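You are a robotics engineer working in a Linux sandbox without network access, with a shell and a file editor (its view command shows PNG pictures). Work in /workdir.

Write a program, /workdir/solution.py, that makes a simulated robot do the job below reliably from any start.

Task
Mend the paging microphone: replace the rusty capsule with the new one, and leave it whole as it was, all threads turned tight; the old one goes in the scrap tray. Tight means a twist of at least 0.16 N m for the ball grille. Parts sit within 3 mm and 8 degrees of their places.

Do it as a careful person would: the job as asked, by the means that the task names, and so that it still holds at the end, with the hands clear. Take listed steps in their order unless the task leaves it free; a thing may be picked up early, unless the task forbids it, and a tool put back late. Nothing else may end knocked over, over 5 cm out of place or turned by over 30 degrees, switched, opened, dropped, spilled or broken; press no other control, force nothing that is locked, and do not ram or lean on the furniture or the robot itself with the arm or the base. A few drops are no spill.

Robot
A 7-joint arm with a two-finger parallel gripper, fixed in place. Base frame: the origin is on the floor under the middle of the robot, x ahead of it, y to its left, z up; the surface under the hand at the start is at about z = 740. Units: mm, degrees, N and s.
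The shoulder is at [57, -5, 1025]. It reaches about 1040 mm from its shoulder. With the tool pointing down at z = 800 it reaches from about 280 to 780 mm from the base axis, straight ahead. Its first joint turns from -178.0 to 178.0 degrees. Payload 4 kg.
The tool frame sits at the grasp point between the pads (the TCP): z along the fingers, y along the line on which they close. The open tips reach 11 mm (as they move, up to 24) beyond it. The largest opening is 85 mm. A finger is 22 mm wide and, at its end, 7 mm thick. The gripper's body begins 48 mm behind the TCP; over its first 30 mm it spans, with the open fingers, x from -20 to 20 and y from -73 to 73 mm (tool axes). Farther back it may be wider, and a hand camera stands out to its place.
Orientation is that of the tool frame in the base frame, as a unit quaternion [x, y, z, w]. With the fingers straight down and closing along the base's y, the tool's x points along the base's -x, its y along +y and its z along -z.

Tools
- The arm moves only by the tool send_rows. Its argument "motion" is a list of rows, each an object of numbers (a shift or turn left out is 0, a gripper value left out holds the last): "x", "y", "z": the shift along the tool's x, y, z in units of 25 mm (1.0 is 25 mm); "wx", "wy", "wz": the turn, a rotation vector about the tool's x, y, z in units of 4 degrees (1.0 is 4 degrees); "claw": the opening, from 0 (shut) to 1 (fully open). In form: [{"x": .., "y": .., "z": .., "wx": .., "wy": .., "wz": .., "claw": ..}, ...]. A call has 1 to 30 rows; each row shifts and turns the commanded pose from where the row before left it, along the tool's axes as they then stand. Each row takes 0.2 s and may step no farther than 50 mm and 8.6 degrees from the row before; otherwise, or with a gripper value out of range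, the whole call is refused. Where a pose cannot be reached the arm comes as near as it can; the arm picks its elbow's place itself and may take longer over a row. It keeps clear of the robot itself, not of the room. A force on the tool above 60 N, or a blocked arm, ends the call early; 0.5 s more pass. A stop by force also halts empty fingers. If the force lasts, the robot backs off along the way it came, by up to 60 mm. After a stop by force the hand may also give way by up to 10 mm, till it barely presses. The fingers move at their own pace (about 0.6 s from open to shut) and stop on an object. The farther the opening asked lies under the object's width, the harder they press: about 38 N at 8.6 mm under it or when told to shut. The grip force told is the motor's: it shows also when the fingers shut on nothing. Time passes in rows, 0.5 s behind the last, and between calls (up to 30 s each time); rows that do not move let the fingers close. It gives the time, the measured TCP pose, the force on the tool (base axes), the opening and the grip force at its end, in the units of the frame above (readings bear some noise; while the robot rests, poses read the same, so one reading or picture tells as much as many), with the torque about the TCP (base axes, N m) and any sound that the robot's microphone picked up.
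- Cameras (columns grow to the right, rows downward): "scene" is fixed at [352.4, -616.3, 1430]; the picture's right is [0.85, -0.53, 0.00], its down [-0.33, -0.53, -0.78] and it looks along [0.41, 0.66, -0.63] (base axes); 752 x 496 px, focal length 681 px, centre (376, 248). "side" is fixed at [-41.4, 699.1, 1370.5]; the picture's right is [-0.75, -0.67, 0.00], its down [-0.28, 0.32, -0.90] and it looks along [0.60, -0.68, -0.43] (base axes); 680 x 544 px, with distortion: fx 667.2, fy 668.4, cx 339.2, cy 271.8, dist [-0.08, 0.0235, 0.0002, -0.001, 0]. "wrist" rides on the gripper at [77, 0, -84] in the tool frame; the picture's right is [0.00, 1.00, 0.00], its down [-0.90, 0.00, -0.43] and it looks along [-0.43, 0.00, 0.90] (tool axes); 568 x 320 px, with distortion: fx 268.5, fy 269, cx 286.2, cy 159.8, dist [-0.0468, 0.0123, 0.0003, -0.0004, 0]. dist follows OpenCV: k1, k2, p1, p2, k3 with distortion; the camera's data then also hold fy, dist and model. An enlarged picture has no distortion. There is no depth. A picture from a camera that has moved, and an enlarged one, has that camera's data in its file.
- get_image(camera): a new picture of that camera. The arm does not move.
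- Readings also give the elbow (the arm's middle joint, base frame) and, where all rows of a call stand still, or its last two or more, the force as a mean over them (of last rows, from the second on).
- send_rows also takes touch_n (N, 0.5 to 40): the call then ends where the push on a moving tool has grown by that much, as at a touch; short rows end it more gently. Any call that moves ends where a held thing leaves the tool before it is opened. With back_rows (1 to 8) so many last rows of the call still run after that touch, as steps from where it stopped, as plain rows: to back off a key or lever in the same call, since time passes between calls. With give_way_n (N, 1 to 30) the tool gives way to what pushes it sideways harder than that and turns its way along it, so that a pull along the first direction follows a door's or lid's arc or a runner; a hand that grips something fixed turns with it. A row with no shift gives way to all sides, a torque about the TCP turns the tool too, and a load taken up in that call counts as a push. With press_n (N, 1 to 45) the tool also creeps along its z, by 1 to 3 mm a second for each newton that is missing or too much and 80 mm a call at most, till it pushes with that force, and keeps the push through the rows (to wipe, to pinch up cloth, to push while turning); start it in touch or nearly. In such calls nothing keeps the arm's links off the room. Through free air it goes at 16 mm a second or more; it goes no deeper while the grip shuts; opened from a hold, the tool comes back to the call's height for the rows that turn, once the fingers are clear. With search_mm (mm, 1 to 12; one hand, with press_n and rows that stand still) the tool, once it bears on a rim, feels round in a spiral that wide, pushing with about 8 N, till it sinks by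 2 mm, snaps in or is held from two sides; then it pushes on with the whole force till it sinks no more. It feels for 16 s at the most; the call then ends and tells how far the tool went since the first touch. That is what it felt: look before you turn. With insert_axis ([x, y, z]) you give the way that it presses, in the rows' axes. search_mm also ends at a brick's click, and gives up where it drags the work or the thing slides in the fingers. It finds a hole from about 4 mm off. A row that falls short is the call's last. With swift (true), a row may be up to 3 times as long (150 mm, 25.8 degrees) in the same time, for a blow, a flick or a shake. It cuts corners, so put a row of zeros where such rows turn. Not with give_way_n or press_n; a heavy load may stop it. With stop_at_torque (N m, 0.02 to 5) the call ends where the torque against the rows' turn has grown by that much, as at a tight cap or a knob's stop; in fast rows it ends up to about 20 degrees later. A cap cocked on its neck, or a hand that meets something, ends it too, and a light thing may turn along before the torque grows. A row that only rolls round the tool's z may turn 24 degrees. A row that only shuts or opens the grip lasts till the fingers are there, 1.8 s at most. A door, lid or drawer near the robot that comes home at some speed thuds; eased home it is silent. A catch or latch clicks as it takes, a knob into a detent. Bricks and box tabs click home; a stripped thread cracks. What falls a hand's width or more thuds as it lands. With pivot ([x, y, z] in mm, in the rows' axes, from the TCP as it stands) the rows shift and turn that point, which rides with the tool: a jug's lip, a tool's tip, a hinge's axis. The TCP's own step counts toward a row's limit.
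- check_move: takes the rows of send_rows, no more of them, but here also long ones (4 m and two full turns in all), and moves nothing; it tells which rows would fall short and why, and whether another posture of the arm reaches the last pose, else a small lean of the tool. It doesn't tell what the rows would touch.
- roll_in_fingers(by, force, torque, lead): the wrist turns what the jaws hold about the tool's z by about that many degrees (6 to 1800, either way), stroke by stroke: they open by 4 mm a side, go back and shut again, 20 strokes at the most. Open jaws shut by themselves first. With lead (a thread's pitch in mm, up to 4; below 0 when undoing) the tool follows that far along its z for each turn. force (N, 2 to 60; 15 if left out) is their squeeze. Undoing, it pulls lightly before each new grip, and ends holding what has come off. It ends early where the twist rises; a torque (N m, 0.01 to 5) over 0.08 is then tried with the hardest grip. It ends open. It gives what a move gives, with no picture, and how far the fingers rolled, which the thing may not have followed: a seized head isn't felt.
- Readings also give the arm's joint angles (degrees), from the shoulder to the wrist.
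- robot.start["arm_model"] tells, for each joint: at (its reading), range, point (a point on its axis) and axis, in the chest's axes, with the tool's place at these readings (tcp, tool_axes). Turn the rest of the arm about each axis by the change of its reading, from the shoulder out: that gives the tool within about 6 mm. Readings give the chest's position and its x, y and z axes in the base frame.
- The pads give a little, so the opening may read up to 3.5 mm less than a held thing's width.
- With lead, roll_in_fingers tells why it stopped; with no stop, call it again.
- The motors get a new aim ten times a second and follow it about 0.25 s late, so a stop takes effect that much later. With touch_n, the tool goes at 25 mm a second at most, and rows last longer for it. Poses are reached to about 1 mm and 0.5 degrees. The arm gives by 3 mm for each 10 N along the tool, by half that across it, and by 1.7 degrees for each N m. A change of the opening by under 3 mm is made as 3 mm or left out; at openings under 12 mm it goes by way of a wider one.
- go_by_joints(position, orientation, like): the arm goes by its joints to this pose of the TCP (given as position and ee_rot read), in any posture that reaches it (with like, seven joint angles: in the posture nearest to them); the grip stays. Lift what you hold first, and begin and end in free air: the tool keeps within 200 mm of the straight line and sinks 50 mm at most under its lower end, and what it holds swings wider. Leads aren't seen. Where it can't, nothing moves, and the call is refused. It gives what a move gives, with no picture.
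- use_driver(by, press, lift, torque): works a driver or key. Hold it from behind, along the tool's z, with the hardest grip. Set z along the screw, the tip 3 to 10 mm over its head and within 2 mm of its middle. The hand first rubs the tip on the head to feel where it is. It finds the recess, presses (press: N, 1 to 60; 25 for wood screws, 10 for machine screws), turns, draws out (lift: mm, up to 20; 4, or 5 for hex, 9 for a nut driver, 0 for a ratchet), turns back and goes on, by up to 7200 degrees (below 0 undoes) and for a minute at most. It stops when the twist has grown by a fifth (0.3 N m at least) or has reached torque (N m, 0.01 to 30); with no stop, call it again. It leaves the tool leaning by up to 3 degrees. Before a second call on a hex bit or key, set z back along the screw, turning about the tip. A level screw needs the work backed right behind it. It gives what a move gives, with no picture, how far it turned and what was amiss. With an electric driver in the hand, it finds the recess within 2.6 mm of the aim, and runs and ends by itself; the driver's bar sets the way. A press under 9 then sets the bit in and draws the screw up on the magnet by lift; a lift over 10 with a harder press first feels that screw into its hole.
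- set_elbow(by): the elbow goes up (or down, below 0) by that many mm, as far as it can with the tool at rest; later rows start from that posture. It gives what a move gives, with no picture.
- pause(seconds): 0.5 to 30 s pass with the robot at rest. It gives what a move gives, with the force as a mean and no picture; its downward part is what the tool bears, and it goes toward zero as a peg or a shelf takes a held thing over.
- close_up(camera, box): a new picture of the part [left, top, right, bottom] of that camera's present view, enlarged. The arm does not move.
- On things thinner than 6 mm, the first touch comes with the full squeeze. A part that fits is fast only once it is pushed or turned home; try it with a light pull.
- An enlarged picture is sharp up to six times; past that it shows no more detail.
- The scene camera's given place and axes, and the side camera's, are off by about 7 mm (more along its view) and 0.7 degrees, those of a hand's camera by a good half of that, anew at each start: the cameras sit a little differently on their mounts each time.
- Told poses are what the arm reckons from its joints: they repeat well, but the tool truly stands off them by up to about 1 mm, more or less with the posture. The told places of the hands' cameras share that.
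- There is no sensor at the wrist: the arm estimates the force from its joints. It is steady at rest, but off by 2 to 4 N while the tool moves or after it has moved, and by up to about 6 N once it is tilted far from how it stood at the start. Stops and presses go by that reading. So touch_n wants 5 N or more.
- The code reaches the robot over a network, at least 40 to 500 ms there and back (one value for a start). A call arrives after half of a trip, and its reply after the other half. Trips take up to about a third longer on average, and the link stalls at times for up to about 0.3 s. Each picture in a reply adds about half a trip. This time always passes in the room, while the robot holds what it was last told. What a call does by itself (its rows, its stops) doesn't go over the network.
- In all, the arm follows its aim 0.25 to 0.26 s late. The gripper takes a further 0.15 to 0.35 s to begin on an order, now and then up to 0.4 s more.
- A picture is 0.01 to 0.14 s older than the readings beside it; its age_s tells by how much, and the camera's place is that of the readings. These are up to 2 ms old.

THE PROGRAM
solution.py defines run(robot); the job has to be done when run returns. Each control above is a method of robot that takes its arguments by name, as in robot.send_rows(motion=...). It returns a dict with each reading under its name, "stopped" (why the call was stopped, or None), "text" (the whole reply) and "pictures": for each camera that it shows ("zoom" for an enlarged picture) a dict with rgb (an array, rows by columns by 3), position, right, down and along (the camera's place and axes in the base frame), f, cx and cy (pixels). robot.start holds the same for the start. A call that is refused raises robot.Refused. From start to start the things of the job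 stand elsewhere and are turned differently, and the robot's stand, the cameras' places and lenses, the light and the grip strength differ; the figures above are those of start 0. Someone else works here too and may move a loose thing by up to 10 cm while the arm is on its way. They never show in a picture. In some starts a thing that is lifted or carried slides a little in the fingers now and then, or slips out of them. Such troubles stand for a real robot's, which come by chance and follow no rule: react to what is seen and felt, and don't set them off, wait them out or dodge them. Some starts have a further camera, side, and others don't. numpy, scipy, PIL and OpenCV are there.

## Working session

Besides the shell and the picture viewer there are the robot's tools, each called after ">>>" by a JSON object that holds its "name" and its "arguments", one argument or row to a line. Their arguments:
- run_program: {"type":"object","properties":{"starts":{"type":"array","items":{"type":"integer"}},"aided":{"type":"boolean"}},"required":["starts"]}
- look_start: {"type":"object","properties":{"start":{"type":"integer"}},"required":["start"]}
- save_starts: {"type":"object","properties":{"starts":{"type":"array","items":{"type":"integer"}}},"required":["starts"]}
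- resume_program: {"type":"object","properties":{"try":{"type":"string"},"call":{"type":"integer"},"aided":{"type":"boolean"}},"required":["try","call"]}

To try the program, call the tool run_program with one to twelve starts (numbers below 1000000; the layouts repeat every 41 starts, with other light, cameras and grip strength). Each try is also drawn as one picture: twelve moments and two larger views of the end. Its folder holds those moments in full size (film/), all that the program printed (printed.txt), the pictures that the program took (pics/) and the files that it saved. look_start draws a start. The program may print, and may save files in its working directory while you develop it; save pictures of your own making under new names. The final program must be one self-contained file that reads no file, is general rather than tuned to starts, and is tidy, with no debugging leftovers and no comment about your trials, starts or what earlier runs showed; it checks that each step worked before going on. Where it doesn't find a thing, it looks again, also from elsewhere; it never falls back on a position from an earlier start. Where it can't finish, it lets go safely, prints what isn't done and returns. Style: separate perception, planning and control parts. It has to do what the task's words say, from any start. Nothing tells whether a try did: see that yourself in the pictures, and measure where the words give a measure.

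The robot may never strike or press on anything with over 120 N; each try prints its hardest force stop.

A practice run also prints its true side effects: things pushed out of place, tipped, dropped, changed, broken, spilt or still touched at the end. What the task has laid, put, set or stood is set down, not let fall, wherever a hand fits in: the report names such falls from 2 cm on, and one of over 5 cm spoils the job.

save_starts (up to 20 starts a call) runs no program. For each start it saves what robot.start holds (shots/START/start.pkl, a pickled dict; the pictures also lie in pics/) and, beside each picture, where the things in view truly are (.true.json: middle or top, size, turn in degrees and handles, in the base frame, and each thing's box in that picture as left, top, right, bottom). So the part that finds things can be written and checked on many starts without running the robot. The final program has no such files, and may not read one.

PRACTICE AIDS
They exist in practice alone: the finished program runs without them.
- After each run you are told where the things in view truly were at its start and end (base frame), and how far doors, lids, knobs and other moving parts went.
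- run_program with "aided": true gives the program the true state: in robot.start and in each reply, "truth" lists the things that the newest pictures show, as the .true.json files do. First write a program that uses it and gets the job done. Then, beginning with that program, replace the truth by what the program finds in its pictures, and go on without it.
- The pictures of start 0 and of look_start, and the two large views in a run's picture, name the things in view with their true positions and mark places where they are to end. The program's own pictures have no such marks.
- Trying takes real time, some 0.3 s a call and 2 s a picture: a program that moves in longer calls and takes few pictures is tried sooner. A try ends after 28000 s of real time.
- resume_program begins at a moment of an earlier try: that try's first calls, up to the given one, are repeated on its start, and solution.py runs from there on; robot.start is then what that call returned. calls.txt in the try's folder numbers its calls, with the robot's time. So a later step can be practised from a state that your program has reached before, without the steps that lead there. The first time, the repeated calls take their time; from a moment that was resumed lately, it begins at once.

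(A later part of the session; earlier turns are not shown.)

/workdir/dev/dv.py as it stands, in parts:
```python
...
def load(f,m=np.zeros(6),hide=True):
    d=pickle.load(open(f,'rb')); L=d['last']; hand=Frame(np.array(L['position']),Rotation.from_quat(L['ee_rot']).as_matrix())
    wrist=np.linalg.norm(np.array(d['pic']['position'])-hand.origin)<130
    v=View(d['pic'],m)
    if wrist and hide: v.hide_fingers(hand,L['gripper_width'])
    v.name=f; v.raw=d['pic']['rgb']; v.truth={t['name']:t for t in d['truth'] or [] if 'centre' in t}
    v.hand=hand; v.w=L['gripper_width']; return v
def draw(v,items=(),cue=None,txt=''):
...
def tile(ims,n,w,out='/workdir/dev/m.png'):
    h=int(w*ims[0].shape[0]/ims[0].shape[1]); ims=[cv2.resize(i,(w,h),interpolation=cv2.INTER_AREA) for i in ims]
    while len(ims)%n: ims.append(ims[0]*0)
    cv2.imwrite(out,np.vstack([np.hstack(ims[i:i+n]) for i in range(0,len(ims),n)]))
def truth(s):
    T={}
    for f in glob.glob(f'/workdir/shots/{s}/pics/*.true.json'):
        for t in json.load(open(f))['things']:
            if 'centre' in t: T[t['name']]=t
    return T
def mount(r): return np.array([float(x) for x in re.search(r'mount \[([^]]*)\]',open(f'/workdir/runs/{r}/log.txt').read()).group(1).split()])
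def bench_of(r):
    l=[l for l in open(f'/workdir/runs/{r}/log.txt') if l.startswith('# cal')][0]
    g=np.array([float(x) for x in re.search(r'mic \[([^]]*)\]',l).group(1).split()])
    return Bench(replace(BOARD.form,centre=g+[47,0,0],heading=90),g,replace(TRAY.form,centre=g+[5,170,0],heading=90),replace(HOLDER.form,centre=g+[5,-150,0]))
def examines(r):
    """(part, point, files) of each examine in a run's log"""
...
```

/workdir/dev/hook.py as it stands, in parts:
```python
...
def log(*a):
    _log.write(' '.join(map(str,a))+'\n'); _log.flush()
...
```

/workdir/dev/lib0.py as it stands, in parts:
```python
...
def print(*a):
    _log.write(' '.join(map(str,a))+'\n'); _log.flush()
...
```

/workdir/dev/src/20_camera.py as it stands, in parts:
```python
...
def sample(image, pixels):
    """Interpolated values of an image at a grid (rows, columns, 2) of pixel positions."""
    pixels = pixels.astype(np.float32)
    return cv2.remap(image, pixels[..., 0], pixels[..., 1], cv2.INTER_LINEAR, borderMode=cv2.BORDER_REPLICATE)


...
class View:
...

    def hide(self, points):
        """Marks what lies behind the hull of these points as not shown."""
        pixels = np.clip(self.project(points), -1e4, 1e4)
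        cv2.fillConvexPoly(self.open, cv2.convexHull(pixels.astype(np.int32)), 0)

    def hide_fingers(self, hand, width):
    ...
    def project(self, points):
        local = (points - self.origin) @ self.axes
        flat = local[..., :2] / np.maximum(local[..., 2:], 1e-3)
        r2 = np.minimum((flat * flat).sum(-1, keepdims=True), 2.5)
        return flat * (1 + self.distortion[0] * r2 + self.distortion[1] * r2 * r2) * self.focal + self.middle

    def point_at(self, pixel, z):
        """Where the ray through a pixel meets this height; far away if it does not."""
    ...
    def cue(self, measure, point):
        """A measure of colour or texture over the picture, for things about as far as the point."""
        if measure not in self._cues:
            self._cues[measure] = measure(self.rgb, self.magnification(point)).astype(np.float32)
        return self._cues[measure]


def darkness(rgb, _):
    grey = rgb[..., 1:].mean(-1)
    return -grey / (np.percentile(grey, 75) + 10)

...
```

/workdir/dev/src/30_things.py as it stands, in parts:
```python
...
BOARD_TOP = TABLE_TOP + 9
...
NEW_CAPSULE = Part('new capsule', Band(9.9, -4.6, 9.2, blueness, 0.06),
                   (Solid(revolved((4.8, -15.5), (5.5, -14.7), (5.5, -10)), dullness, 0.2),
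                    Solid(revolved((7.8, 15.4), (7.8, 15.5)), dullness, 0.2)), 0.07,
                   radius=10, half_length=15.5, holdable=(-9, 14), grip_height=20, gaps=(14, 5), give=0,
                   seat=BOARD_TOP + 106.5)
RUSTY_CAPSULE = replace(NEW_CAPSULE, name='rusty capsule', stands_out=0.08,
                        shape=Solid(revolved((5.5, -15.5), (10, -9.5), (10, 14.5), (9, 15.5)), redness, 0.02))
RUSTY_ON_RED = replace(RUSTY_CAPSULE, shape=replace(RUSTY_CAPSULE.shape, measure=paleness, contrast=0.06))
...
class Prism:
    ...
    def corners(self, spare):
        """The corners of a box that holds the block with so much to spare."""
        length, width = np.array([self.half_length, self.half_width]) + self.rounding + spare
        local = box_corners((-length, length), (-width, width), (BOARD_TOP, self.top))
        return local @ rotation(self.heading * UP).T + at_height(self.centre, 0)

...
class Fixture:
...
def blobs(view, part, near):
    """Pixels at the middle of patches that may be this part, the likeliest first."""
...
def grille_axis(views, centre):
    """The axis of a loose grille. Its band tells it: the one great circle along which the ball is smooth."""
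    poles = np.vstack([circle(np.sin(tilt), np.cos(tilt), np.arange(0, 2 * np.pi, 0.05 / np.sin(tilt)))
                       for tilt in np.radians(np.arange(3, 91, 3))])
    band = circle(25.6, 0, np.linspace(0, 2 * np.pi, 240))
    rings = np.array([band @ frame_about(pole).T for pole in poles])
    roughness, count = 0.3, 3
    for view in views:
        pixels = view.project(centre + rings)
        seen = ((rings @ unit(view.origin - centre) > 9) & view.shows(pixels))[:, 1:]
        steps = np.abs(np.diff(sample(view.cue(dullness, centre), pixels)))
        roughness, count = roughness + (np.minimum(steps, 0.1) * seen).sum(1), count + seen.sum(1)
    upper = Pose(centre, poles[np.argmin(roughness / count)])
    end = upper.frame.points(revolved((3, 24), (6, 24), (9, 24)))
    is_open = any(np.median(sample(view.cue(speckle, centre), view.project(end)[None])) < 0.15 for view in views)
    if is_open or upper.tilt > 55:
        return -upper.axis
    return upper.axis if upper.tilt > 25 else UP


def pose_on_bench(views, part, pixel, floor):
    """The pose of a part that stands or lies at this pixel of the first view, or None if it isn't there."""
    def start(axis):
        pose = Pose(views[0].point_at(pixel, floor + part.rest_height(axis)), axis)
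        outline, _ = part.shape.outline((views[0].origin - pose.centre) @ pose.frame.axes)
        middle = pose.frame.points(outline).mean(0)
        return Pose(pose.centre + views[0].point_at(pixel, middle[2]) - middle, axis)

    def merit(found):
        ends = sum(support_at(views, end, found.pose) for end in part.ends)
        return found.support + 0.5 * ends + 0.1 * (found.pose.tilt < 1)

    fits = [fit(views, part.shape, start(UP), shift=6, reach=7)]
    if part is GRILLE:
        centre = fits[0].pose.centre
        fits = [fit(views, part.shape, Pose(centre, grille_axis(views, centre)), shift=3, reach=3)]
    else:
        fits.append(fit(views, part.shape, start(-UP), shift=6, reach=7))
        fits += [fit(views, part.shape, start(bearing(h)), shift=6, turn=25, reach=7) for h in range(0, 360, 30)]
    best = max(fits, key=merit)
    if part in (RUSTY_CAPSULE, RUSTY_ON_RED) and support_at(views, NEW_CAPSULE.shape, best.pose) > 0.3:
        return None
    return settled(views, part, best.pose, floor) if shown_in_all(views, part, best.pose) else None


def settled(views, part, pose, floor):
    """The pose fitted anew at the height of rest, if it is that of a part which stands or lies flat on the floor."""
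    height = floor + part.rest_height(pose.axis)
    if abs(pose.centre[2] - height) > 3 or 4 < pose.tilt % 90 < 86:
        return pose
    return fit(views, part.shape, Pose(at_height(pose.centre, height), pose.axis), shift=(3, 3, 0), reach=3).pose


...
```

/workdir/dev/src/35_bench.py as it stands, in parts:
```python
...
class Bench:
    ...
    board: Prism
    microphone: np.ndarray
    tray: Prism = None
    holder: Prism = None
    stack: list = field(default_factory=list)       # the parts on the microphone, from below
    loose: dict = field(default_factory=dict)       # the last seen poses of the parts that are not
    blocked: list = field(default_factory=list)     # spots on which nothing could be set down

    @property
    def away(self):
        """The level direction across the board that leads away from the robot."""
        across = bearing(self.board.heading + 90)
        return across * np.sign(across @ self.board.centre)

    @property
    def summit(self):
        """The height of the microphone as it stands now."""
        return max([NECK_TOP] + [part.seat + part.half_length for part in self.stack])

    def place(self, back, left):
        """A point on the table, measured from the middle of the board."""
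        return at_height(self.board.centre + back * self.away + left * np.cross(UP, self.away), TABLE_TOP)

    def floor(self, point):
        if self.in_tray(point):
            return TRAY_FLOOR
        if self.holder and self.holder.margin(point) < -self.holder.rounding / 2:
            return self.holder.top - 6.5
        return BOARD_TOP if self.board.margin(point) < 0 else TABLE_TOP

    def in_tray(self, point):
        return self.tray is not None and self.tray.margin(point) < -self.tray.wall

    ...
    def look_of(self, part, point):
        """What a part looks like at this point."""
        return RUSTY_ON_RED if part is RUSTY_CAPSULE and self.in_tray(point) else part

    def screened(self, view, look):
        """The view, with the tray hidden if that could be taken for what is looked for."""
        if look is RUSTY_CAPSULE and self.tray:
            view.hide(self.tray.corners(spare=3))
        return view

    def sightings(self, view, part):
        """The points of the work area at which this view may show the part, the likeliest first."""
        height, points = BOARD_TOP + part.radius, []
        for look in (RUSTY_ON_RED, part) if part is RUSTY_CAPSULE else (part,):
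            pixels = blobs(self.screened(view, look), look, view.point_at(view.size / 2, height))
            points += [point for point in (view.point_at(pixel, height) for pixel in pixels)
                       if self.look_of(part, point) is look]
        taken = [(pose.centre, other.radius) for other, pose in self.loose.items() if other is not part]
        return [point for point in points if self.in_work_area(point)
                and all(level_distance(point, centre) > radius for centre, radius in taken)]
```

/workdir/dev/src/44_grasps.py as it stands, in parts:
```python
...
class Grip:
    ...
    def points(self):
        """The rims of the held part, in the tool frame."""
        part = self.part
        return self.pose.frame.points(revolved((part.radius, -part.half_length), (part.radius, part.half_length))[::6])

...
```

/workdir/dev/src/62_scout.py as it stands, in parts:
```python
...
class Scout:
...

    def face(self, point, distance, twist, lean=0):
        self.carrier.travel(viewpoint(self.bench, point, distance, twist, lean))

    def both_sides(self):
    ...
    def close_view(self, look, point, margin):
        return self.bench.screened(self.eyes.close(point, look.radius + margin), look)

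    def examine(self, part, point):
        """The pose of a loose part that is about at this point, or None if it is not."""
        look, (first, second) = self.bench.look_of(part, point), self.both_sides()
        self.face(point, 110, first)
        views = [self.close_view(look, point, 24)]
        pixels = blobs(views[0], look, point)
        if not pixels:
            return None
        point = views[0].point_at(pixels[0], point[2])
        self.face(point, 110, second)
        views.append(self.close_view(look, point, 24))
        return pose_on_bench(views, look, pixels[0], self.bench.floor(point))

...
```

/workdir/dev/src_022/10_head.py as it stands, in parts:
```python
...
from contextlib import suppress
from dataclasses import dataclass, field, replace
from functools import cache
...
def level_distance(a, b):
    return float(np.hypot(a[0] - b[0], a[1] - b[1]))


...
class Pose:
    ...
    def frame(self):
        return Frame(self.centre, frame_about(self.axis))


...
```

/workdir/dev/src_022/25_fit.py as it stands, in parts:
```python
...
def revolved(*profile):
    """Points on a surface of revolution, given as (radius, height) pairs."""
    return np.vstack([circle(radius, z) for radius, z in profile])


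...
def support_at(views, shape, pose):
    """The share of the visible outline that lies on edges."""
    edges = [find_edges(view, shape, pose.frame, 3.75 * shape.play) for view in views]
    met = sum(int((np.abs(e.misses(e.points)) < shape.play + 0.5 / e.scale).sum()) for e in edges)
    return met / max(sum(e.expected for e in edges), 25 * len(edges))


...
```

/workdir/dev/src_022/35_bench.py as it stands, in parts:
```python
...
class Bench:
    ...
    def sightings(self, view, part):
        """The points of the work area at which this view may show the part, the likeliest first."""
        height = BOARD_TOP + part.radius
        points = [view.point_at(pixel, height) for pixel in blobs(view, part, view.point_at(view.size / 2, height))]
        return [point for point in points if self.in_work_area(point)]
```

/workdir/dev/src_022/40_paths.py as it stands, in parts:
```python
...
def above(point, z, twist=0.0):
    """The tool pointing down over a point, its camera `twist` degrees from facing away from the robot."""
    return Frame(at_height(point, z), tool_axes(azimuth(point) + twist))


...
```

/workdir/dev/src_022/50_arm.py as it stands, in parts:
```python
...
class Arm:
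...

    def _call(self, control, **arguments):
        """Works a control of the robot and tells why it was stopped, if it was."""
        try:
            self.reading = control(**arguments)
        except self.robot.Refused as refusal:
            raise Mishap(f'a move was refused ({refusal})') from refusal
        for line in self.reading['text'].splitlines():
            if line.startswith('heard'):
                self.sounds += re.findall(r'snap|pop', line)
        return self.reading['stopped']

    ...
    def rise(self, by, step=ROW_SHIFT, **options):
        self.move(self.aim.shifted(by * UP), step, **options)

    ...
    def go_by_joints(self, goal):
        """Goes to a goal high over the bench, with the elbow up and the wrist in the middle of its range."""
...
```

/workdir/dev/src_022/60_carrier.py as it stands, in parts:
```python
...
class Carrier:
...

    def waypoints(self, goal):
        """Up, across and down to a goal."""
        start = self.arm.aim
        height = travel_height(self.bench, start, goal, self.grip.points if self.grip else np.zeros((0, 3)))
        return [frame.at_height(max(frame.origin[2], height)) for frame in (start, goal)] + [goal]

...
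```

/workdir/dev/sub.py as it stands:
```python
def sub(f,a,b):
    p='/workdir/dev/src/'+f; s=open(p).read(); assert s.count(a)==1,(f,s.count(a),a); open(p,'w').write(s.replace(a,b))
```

```bash
cd /workdir && python3 - <<'E'
import glob,re,numpy as np
for d in sorted(glob.glob('/workdir/runs/024_*'))[:6]+['/workdir/runs/024_start112','/workdir/runs/022_start63']:
    L=open(d+'/log.txt').read().split('\n'); last=''; n=0; prev=''; pq=80
    print(d[-12:])
    for l in L:
        if l.startswith('#'): last=l[:50]
        m=re.search(r' q \[([^]]*)\]',l)
        if m:
            q=[int(x) for x in m.group(1).split(',')]; s=re.sub(r'F \[.*q ','q ',l)[:110]
            if (q[5]<8)!=(pq<8) and n<3: print('   ',last,'\n',prev,'\n',s); n+=1
            prev=s; pq=q[5]
E
python3 - <<'E'
import pickle
s=pickle.load(open('/workdir/shots/0/start.pkl','rb')); print([j['range'] for j in s['arm_model']['joints']] if 'joints' in s['arm_model'] else s['arm_model'])
E
```

```text
024_start103
    # foamcheck True [ 635. -220.  860.] 
   [62] n5  t 135.2 p [498.3, -98.3, 801.3] tw3 le0 q [7, 40, 30, 105, -28, 42, 29]  
   [63] n7  t 138.0 p [495.8, -97.8, 827.5] tw2 le43 q [-45, 44, -42, 145, -24, -50, 38] 
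    # foamcheck True [ 635. -220.  860.] 
   [72] n1  t 150.1 p [498.5, -99.1, 919.4] tw2 le43 q [-67, 35, -72, 139, -57, -37, 68]  
   [73] n9  t 154.6 p [637.3, -220.9, 936.0] tw55 le1 q [-22, 48, -1, 52, 1, 80, 54] 
    ## STEP take_off ['rusty capsule', 'foam liner'] [ 
   [87] n5  t 176.0 p [497.7, -337.6, 801.0] tw-3 le0 q [-30, 48, 13, 83, -13, 51, 7]  
   [88] n7  t 178.3 p [490.4, -331.9, 821.3] tw-2 le42 q [-40, 38, -4, 128, -10, -28, 7] 
024_start104
    # foamcheck True [ 585. -170.  860.] 
   [63] n5  t 130.8 p [446.9, -47.4, 800.9] tw-3 le0 q [14, 35, 30, 117, -29, 36, 26]  
   [64] n8  t 133.9 p [446.4, -46.2, 814.2] tw-3 le31 q [-46, 47, -61, 145, -56, -50, 57]  out of reach, approa
024_start105
    # foamcheck True [535. -70. 860.] 
   [63] n5  t 142.4 p [397.2, 50.8, 800.0] tw1 le0 q [28, 31, 26, 126, -28, 29, 30]  
   [64] n7  t 144.5 p [396.2, 50.3, 808.0] tw2 le21 q [-12, 28, -26, 145, -45, -16, 48]  out of reach, approach
024_start106
    # foamcheck True [ 585. -270.  860.] 
   [62] n5  t 123.5 p [447.2, -149.6, 800.2] tw1 le0 q [-6, 36, 22, 112, -22, 36, 22]  
   [63] n7  t 126.0 p [445.8, -149.5, 812.0] tw1 le35 q [-51, 40, -39, 145, -31, -40, 38]  out of reach, approa
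    # foamcheck True [ 585. -270.  860.] 
   [72] n1  t 137.4 p [457.9, -153.2, 919.9] tw1 le35 q [-75, 65, -106, 135, -83, -79, 92]  
   [73] n8  t 144.8 p [584.5, -272.1, 938.4] tw55 le0 q [-19, 44, 18, 63, -13, 76, 63] 
024_start107
    ## STEP take_off ['rusty capsule', 'foam liner'] [ 
   [86] n5  t 155.5 p [497.4, -288.3, 800.6] tw3 le0 q [-19, 46, 24, 90, -23, 50, 22]  
   [87] n7  t 157.9 p [489.1, -283.0, 810.1] tw3 le44 q [-57, 45, -28, 134, -15, -42, 29] 
    ## STEP take_off ['rusty capsule', 'foam liner'] [ 
   [96] n1  t 167.7 p [489.1, -282.7, 911.3] tw3 le44 q [-58, 25, -29, 131, -22, -20, 30]  
   [97] n11  t 170.7 p [633.7, -168.5, 938.1] tw55 le1 q [-10, 44, 14, 61, -9, 76, 61] 
024_start108
    # foamcheck True [ 585. -120.  860.] 
   [62] n5  t 135.4 p [446.5, -0.1, 801.6] tw-0 le0 q [15, 33, 21, 118, -22, 33, 22]  
   [63] n7  t 137.8 p [445.0, -0.4, 809.8] tw0 le30 q [-29, 36, -38, 145, -39, -32, 42]  out of reach, approach
    ## STEP take_off ['rusty capsule', 'foam liner'] [ 
   [97] n1  t 190.5 p [441.2, -236.0, 913.9] tw2 le43 q [-84, 70, -103, 140, -68, -83, 87]  
   [98] n12  t 198.3 p [585.4, -121.9, 937.9] tw55 le0 q [-10, 36, 6, 76, -4, 68, 58] 
024_start112
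    # foamcheck True [ 535. -170.  860.] 
   [62] n5  t 137.6 p [398.8, -46.5, 802.3] tw-2 le0 q [15, 31, 32, 126, -32, 31, 30]  
   [63] n7  t 139.7 p [398.1, -46.3, 813.1] tw-2 le21 q [-27, 26, -25, 145, -48, -16, 45]  out of reach, approa
/022_start63
    # examine ball grille [571.  -46.7 775. ] -> None 
   [265] n11  t 522.1 p [507.8, -279.1, 1019.5] tw90 le15 q [-4, 24, 41, 88, -20, 60, 107]  
   [267] n8  t 525.9 p [497.7, -166.5, 870.0] tw55 le30 q [-24, 23, -4, 128, -62, -2, 117] 
    # examine ball grille [571.  -46.7 775. ] -> None 
   [267] n8  t 525.9 p [497.7, -166.5, 870.0] tw55 le30 q [-24, 23, -4, 128, -62, -2, 117]  
   [269] n1  t 528.0 p [497.9, -165.7, 894.2] tw55 le30 q [-6, 19, 19, 128, -58, 8, 112] 
    # examine ball grille [573.4 -46.1 775. ] -> None 
   [373] n1  t 728.6 p [503.0, -175.8, 895.6] tw55 le30 q [119, -26, 134, 127, 80, 18, -19]  
   [374] n15  t 732.8 p [496.3, -169.3, 896.0] tw-55 le30 q [138, -20, 159, 128, 56, 7, -106] 
{'at': [-31.85, 32.25, -67.62, 78.15, 29.55, 88.49, 146.98], 'range': [[-175.0, 175.0], [-126.0, 126.0], [-175.0, 175.0], [2.0, 145.0], [-175.0, 175.0], [-117.0, 117.0], [-175.0, 175.0]], 'point': [[60.0, 0.0, -128.4], [57.2, -4.6, 0.0], [149.1, -69.2, 177.9], [241.5, -123.8, 359.0], [413.3, -5.6, 356.9], [502.0, 52.3, 354.3], [502.1, 52.6, 186.8]], 'axis': [[0.0, 0.0, 1.0], [0.5277, 0.8494, 0.0], [-0.4532, 0.2816, -0.8458], [-0.4634, 0.7361, 0.4934], [-0.8383, -0.5446, 0.0251], [-0.5448, 0.8386, 0.0004], [-0.0008, -0.001, 1.0]], 'slides': [False, False, False, False, False, False, False], 'tcp': [502.2, 52.7, 44.8], 'tool_axes': [[-1.0, 0.0003, -0.0008], [0.0003, 1.0, 0.001], [0.0008, 0.001, -1.0]]}
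```

```bash
cd /workdir && grep -c "out of reach" runs/0{19,21,22}*/log.txt | grep -v ":0"; grep -h "out of reach" runs/0{19,21,22}*/log.txt | sed -E 's/F \[[^]]*\] Tz [-0-9.]* //' | cut -c1-230 | head -8; grep -h "fall short" runs/021_start61/log.txt | cut -c1-250
cat > dev/t14.py <<'E'
exec(open('/workdir/dev/dv.py').read())
ims=[]
for r in ('024_start104','024_start105','024_start108','024_start110'):
    B=bench_of(r); n=0
    for part,pt,fs in examines(r):
        if part is RUSTY_CAPSULE:
            look=B.look_of(part,pt); V=[B.screened(load(f,mount(r)),look) for f in fs]; t=V[0].truth.get('rusty capsule')
            px=blobs(V[0],look,pt); p=None
            if len(V)==2 and px: p=pose_on_bench(V,look,px[0],B.floor(pt))
            if len(V)==2 or (t and level_distance(t['centre'],pt)<35):
                y=p and [float(np.median(sample(v.cue(yellowness,pt),v.project(p.frame.points(revolved((5,-5),(5,5))))[None]))) for v in V]
                print(r,pt,look is RUSTY_ON_RED,t and (t['centre'],t['tilt']),len(px),p and (p.centre,round(p.tilt),[support_at([v],look.shape,p) for v in V]),y)
                ims+=[cv2.resize(draw(v,[(look.shape,p)] if p else [],txt=r[-3:]),(300,300)) for v in V]
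tile(ims[:18],6,215)
E
python3 dev/t14.py
```

```text
runs/019_start44/log.txt:1
runs/021_start49/log.txt:1
  [145] n5  t 265.9 p [689.7, -317.7, 928.3] tw-3 le0 w 19.6 34.5 q [-27, 72, 19, 2, -19, 106, -3]  out of reach, approached as far as the arm can: row 5 (row 5: joint 4 at its end (1 is at the shoulder); short by 11.0 mm and 0.0 
  [145] n5  t 245.8 p [689.2, -319.3, 927.7] tw-3 le0 w 19.6 37.0 q [-26, 72, 33, 2, -33, 106, -3]  out of reach, approached as far as the arm can: row 5 (row 5: joint 4 at its end (1 is at the shoulder); short by 11.0 mm and 0.0 
  [108] check_move would fall short: row 2 (row 2: the arm is stretched; short by 6.0 mm and 1.0 degrees; another posture of the arm reaches the last pose)
  [109] check_move would fall short: row 3 (row 3: the arm is stretched; short by 6.0 mm and 1.0 degrees; another posture of the arm reaches the last pose)
  [110] check_move would fall short: row 2 (row 2: the arm is stretched; short by 4.0 mm and 1.0 degrees; another posture of the arm reaches the last pose)
  [146] check_move would fall short: row 2 (row 2: the arm is stretched; short by 6.0 mm and 1.0 degrees; another posture of the arm reaches the last pose)
  [147] check_move would fall short: row 3 (row 3: the arm is stretched; short by 6.0 mm and 1.0 degrees; another posture of the arm reaches the last pose)
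  [148] check_move would fall short: row 2 (row 2: the arm is stretched; short by 5.0 mm and 1.0 degrees; another posture of the arm reaches the last pose)
  [184] check_move would fall short: row 3 (row 3: joint 4 at its end (1 is at the shoulder); short by 4.0 mm and 2.0 degrees; another posture of the arm reaches the last pose)
  [185] check_move would fall short: row 3 (row 3: joint 4 at its end (1 is at the shoulder); short by 5.0 mm and 3.0 degrees; another posture of the arm reaches the last pose)
  [186] check_move would fall short: row 3 (row 3: joint 4 at its end (1 is at the shoulder); short by 3.0 mm and 2.0 degrees; another posture of the arm reaches the last pose)
  [222] check_move would fall short: row 2 (row 2: the arm is stretched; short by 6.0 mm and 1.0 degrees; another posture of the arm reaches the last pose)
  [223] check_move would fall short: row 3 (row 3: the arm is stretched; short by 6.0 mm and 1.0 degrees; another posture of the arm reaches the last pose)
  [224] check_move would fall short: row 2 (row 2: the arm is stretched; short by 5.0 mm and 1.0 degrees; another posture of the arm reaches the last pose)
024_start104 [562.4   1.4 759. ] True ([601.0, 3.0, 768.0], 180) 2 None None
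024_start104 [604.    3.8 759. ] True ([601.0, 3.0, 768.0], 180) 2 None None
024_start104 [601.8   9.3 759. ] True ([601.0, 3.0, 768.0], 180) 3 None None
024_start104 [608.5   8.2 759. ] True ([601.0, 3.0, 768.0], 180) 3 None None
024_start104 [ 508.9 -263.8  759. ] False ([601.0, 3.0, 768.0], 180) 2 (array([ 460.99, -294.18,  753.88]), 90, [0.8333333333333334, 0.53]) [0.40193334221839905, 0.3997635543346405]
024_start105 [521.7  95.4 759. ] True ([565.0, 67.0, 768.0], 180) 2 None None
024_start108 [ 508.3 -118.6  759. ] False None 2 None None
024_start108 [701.7  33.9 759. ] False ([702.0, 31.0, 764.0], 180) 2 (array([701.47,  31.43, 764.5 ]), 180, [0.94, 0.78]) [0.11425444483757019, 0.1968536227941513]
024_start110 [547.8 -67.8 755.5] False ([548.0, -69.0, 755.0], 0) 2 (array([548.21, -67.7 , 755.5 ]), 0, [0.68, 0.7]) [0.14800161123275757, 0.14996826648712158]
024_start110 [ 476.  -113.7  759. ] False ([477.0, -114.0, 755.0], 0) 1 (array([ 476.79, -113.26,  755.5 ]), 0, [0.64, 0.65]) [0.15233683586120605, 0.14776092767715454]
```

View /workdir/dev/m.png

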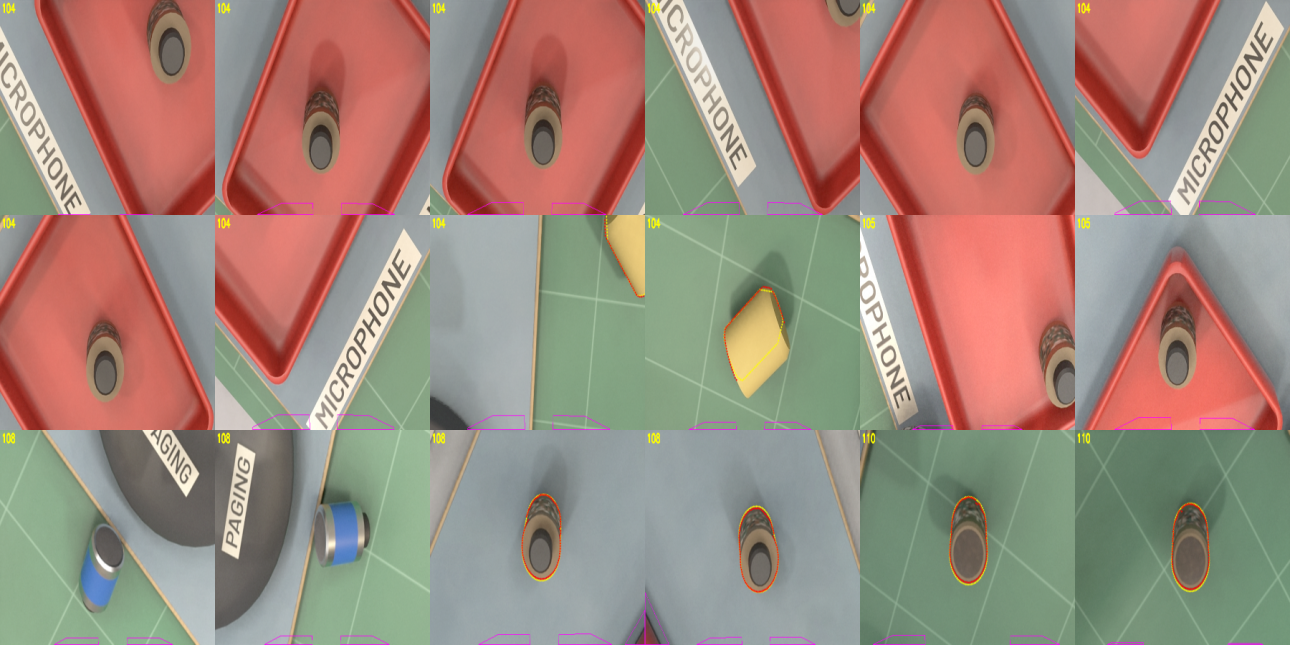

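```bash
cd /workdir && grep -v "pic \|check_move\|# mic\|# neck" runs/024_start108/log.txt | awk '/examine rusty capsule \[701/{c++} c>=1' | sed -E 's/ Tz [-0-9.]* / /; s/ q \[[^]]*\]//' | cut -c1-170 | head -24
```

```text
# examine rusty capsule [701.7  33.9 759. ] -> [701.5  31.4 764.5] tilt180 h0 err[-0.5  0.4  0.5] ttilt180
# plan 12 sl135 le45 tw69 ro0.00 op34 c2.6 strain0.25
  [158] n1 claw34.0  t 296.2 p [691.4, 32.7, 867.5] tw55 le5 F [-0.29, 2.43, -0.62] w 33.9 0.1 
  [159] n6  t 298.4 p [695.4, 14.8, 838.3] tw69 le45 F [0.0, 1.1, -0.6] w 33.9 0.0 
  [160] n1  t 299.4 p [695.5, 14.8, 821.7] tw69 le45 F [-0.9, 2.1, 0.4] w 33.9 0.1 
# again rusty capsule [701.2  31.2 764.5] tilt180 h0 err[-0.8  0.2  0.5] ttilt180 d [-0.3 -0.2  0. ]
  [162] n9 {'touch_n': 8} t 302.5 p [694.9, 14.0, 776.7] tw69 le45 F [0.1, 2.5, -0.6] w 33.9 0.1 
  [163] n1 claw0.0  t 303.9 p [694.7, 13.8, 776.6] tw69 le45 F [-0.11, 2.51, -0.49] w 20.0 43.9 
  [164] n5  t 305.8 p [694.9, 14.0, 821.8] tw69 le45 F [0.2, 2.0, -0.6] w 20.0 43.8 
  [165] n2  t 307.1 p [694.7, 13.9, 854.3] tw69 le45 F [-1.1, 1.3, -1.8] w 20.0 43.5 
  [166] n11  t 310.1 p [522.1, 43.0, 999.5] tw-0 le15 F [0.9, -0.1, -2.4] w 20.0 44.2 
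# tray [589.   49.9 771. ] [590.  50. 760.]
  [169] n12  t 314.6 p [592.3, 61.8, 853.2] tw69 le45 F [0.3, 0.8, 0.1] w 19.5 43.7 
  [170] n2  t 316.0 p [592.6, 61.6, 813.6] tw69 le45 F [1.3, -0.6, 0.7] w 19.5 43.4 
# inhand rusty capsule [ 4.6  0.  21.7] [-0.71  0.    0.71] slide [ 0.7 -0.5  0.8] tilt 90 92
  [172] n13 {'touch_n': 6} t 320.1 p [592.5, 61.6, 782.1] tw69 le45 F [-0.1, 0.2, 1.6] w 19.5 43.7 ST 13: touch; the commanded pose now lies on
# lower 0.5
  [173] n1 claw31.5  t 321.5 p [592.4, 61.6, 782.1] tw69 le45 F [-0.26, 0.26, 0.9] w 31.2 0.1 
  [174] n2  t 322.8 p [592.1, 62.1, 826.6] tw69 le45 F [0.4, 1.2, -0.6] w 31.2 0.0 
  [175] n1  t 323.8 p [592.3, 61.0, 843.1] tw69 le45 F [0.3, 1.0, -2.0] w 31.2 0.0 
  [176] n12  t 327.0 p [522.3, 43.7, 1000.5] tw0 le15 F [-0.9, 2.1, -1.4] w 31.2 0.1 
# tray [589.   49.8 771. ] [590.  50. 760.]
# traycheck True [589.  50. 763.]
  [178] n8  t 331.2 p [584.6, -119.4, 939.4] tw55 le0 F [0.0, 1.5, -1.2] w 31.2 0.1 
```

```bash
cd /workdir && cat > dev/ed.py <<'E'
exec(open('/workdir/dev/sub.py').read())
sub('20_camera.py','''    def hide(self, points):
        """Marks what lies behind the hull of these points as not shown."""
        pixels = np.clip(self.project(points), -1e4, 1e4)
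        cv2.fillConvexPoly(self.open, cv2.convexHull(pixels.astype(np.int32)), 0)
''','''    def hull(self, points):
        """A mask of the pixels that the hull of these points covers."""
        pixels = np.clip(self.project(points), -1e4, 1e4).astype(np.int32)
        return cv2.fillConvexPoly(np.zeros_like(self.open), cv2.convexHull(pixels), 1)

    def hide(self, points):
        """Marks what lies behind the hull of these points as not shown."""
        self.open = self.open & (1 - self.hull(points))

    def within(self, mask):
        """The same view, with only the pixels of the mask shown."""
        view = copy(self)
        view.open = self.open & mask
        return view
''')
sub('10_head.py','from dataclasses','from copy import copy\nfrom dataclasses')
sub('35_bench.py','''        """The view, with the tray hidden if that could be taken for what is looked for."""
        if look is RUSTY_CAPSULE and self.tray:
            view.hide(self.tray.corners(spare=3))
        return view
''','''        """The part of a view in which this look tells the rusty capsule: the tray, or all but the tray."""
        if look is RUSTY_ON_RED:
            return view.within(view.hull(self.tray.corners(spare=-1)))
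        if look is RUSTY_CAPSULE:
            return view.within(1 - view.hull(self.tray.corners(spare=3)))
        return view
''')
sub('35_bench.py','''        height, points = BOARD_TOP + part.radius, []
        for look in (RUSTY_ON_RED, part) if part is RUSTY_CAPSULE else (part,):
            pixels = blobs(self.screened(view, look), look, view.point_at(view.size / 2, height))
            points += [point for point in (view.point_at(pixel, height) for pixel in pixels)
                       if self.look_of(part, point) is look]
''','''        height = BOARD_TOP + part.radius
        looks = (RUSTY_ON_RED, part) if part is RUSTY_CAPSULE else (part,)
        points = [view.point_at(pixel, height) for look in looks
                  for pixel in blobs(self.screened(view, look), look, view.point_at(view.size / 2, height))]
''')
sub('30_things.py','''    if part in (RUSTY_CAPSULE, RUSTY_ON_RED) and support_at(views, NEW_CAPSULE.shape, best.pose) > 0.3:
''','''    if part in (RUSTY_CAPSULE, RUSTY_ON_RED) and is_blue_or_yellow(views, best.pose):
''')
sub('30_things.py','''def settled(''','''def is_blue_or_yellow(views, pose):
    """Whether what stands at this pose has the band of the new capsule, or the colour of the foam liner."""
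    yellow = views[-1].level(yellowness, pose.frame.points(revolved((5, -5), (5, 5))))
    return yellow > 0.3 or support_at(views, NEW_CAPSULE.shape, pose) > 0.3


def settled(''')
sub('30_things.py','''    is_open = any(np.median(sample(view.cue(speckle, centre), view.project(end)[None])) < 0.15 for view in views)
    if is_open or upper.tilt > 55:''','''    if upper.tilt > 55 or any(view.level(speckle, end) < 0.15 for view in views):''')
sub('20_camera.py','''        return self._cues[measure]
''','''        return self._cues[measure]

    def level(self, measure, points):
        """The middle value of a cue at these points."""
        return float(np.median(sample(self.cue(measure, points[0]), self.project(points)[None])))
''')
sub('62_scout.py','''        self.face(point, 110, first)
        views = [self.close_view(look, point, 24)]
        pixels = blobs(views[0], look, point)
        if not pixels:
            return None
        point = views[0].point_at(pixels[0], point[2])
        self.face(point, 110, second)
''','''        for _ in range(2):
            self.face(point, 110, first)
            views = [self.close_view(look, point, 24)]
            pixels = blobs(views[0], look, point)
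            if not pixels:
                return None
            aim, point = point, views[0].point_at(pixels[0], point[2])
            if level_distance(aim, point) < 20:
                break
        self.face(point, 110, second)
''')
sub('50_arm.py','''    def _call(self''','''    @property
    def is_contorted(self):
        """Whether the elbow has swung far round, or the wrist has flipped over."""
        joints = self.reading['joint angles']
        return abs(joints[2]) > 100 or joints[5] < 0

    def _call(self''')
sub('60_carrier.py','''    def waypoints(self, goal):''','''    def straighten(self):
        """Brings a contorted arm back to its usual posture, high over the table."""
        if self.arm.is_contorted:
            self.arm.rise(max(0, 1080 - self.arm.aim.origin[2]))
            self.arm.go_by_joints(above(self.bench.place(-185, 0), 1080))

    def waypoints(self, goal):''')
sub('62_scout.py','''    def face(self, point, distance, twist, lean=0):
''','''    def face(self, point, distance, twist, lean=0):
        self.carrier.straighten()
''')
E
python3 dev/ed.py && dev/sab.sh "dict(tip_ball=1,tip_foam=1,rusty=[1])" 1300 && python3 dev/t14.py | cut -c1-200
```

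```text
1888 solution.py
024_start104 [562.4   1.4 759. ] True ([601.0, 3.0, 768.0], 180) 3 None None
024_start104 [604.    3.8 759. ] True ([601.0, 3.0, 768.0], 180) 2 None None
024_start104 [601.8   9.3 759. ] True ([601.0, 3.0, 768.0], 180) 2 None None
024_start104 [608.5   8.2 759. ] True ([601.0, 3.0, 768.0], 180) 2 None None
024_start104 [ 508.9 -263.8  759. ] False ([601.0, 3.0, 768.0], 180) 2 None None
024_start105 [521.7  95.4 759. ] True ([565.0, 67.0, 768.0], 180) 2 (array([565.34,  66.48, 768.5 ]), 180, [0.352112676056338, 0.56]) [0.18483957648277283, 0.20947617292404175]
024_start108 [ 508.3 -118.6  759. ] False None 2 None None
024_start108 [701.7  33.9 759. ] False ([702.0, 31.0, 764.0], 180) 2 (array([701.47,  31.43, 764.5 ]), 180, [0.94, 0.78]) [0.11425444483757019, 0.1968536227941513]
024_start110 [547.8 -67.8 755.5] False ([548.0, -69.0, 755.0], 0) 2 (array([548.21, -67.7 , 755.5 ]), 0, [0.68, 0.7]) [0.14800161123275757, 0.14996826648712158]
024_start110 [ 476.  -113.7  759. ] False ([477.0, -114.0, 755.0], 0) 1 (array([ 476.79, -113.26,  755.5 ]), 0, [0.64, 0.65]) [0.15233683586120605, 0.14776092767715454]
```

```bash
cd /workdir && cat > dev/t20.py <<'E'
exec(open('/workdir/dev/dv.py').read())
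ims=[]
for r in ('024_start104','024_start105'):
    B=bench_of(r); l=[l for l in open(f'/workdir/runs/{r}/log.txt') if l.startswith('# tray [')][-1]; B.tray=replace(B.tray,centre=np.array([float(x) for x in re.search(r'\[([^]]*)\]',l).group(1).split()]))
    for part,pt,fs in examines(r):
        if part is RUSTY_CAPSULE and B.in_tray(pt):
          for f in fs:
            v=B.screened(load(f,mount(r)),RUSTY_ON_RED); px=blobs(v,RUSTY_ON_RED,pt)
            print(r,v.truth.get('rusty capsule',{}).get('centre'),[v.point_at(p,765)[:2].round() for p in px])
            im=draw(v,cue=v.cue(paleness,pt))
            for i,p in enumerate(px): cv2.putText(im,str(i),tuple(p.astype(int)),0,1,(0,0,255),3)
            ims.append(im)
tile(ims[:9],3,400)
E
python3 dev/t20.py
```

```text
024_start104 [601.0, 3.0, 768.0] [array([601.,   1.])]
024_start104 [601.0, 3.0, 768.0] [array([599.,   8.]), array([551., -12.]), array([632.,  56.])]
024_start104 [601.0, 3.0, 768.0] [array([599.,   6.])]
024_start104 [601.0, 3.0, 768.0] [array([598.,  -5.])]
024_start104 [601.0, 3.0, 768.0] [array([600.,   2.]), array([552.,  29.])]
024_start104 [601.0, 3.0, 768.0] []
024_start104 [601.0, 3.0, 768.0] [array([600.,   2.]), array([552.,  26.])]
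024_start104 [601.0, 3.0, 768.0] []
024_start105 [565.0, 67.0, 768.0] [array([564.,  65.])]
024_start105 [565.0, 67.0, 768.0] [array([563.,  69.]), array([584.,  44.]), array([518.,  57.]), array([499.,  47.]), array([586., 122.])]
```

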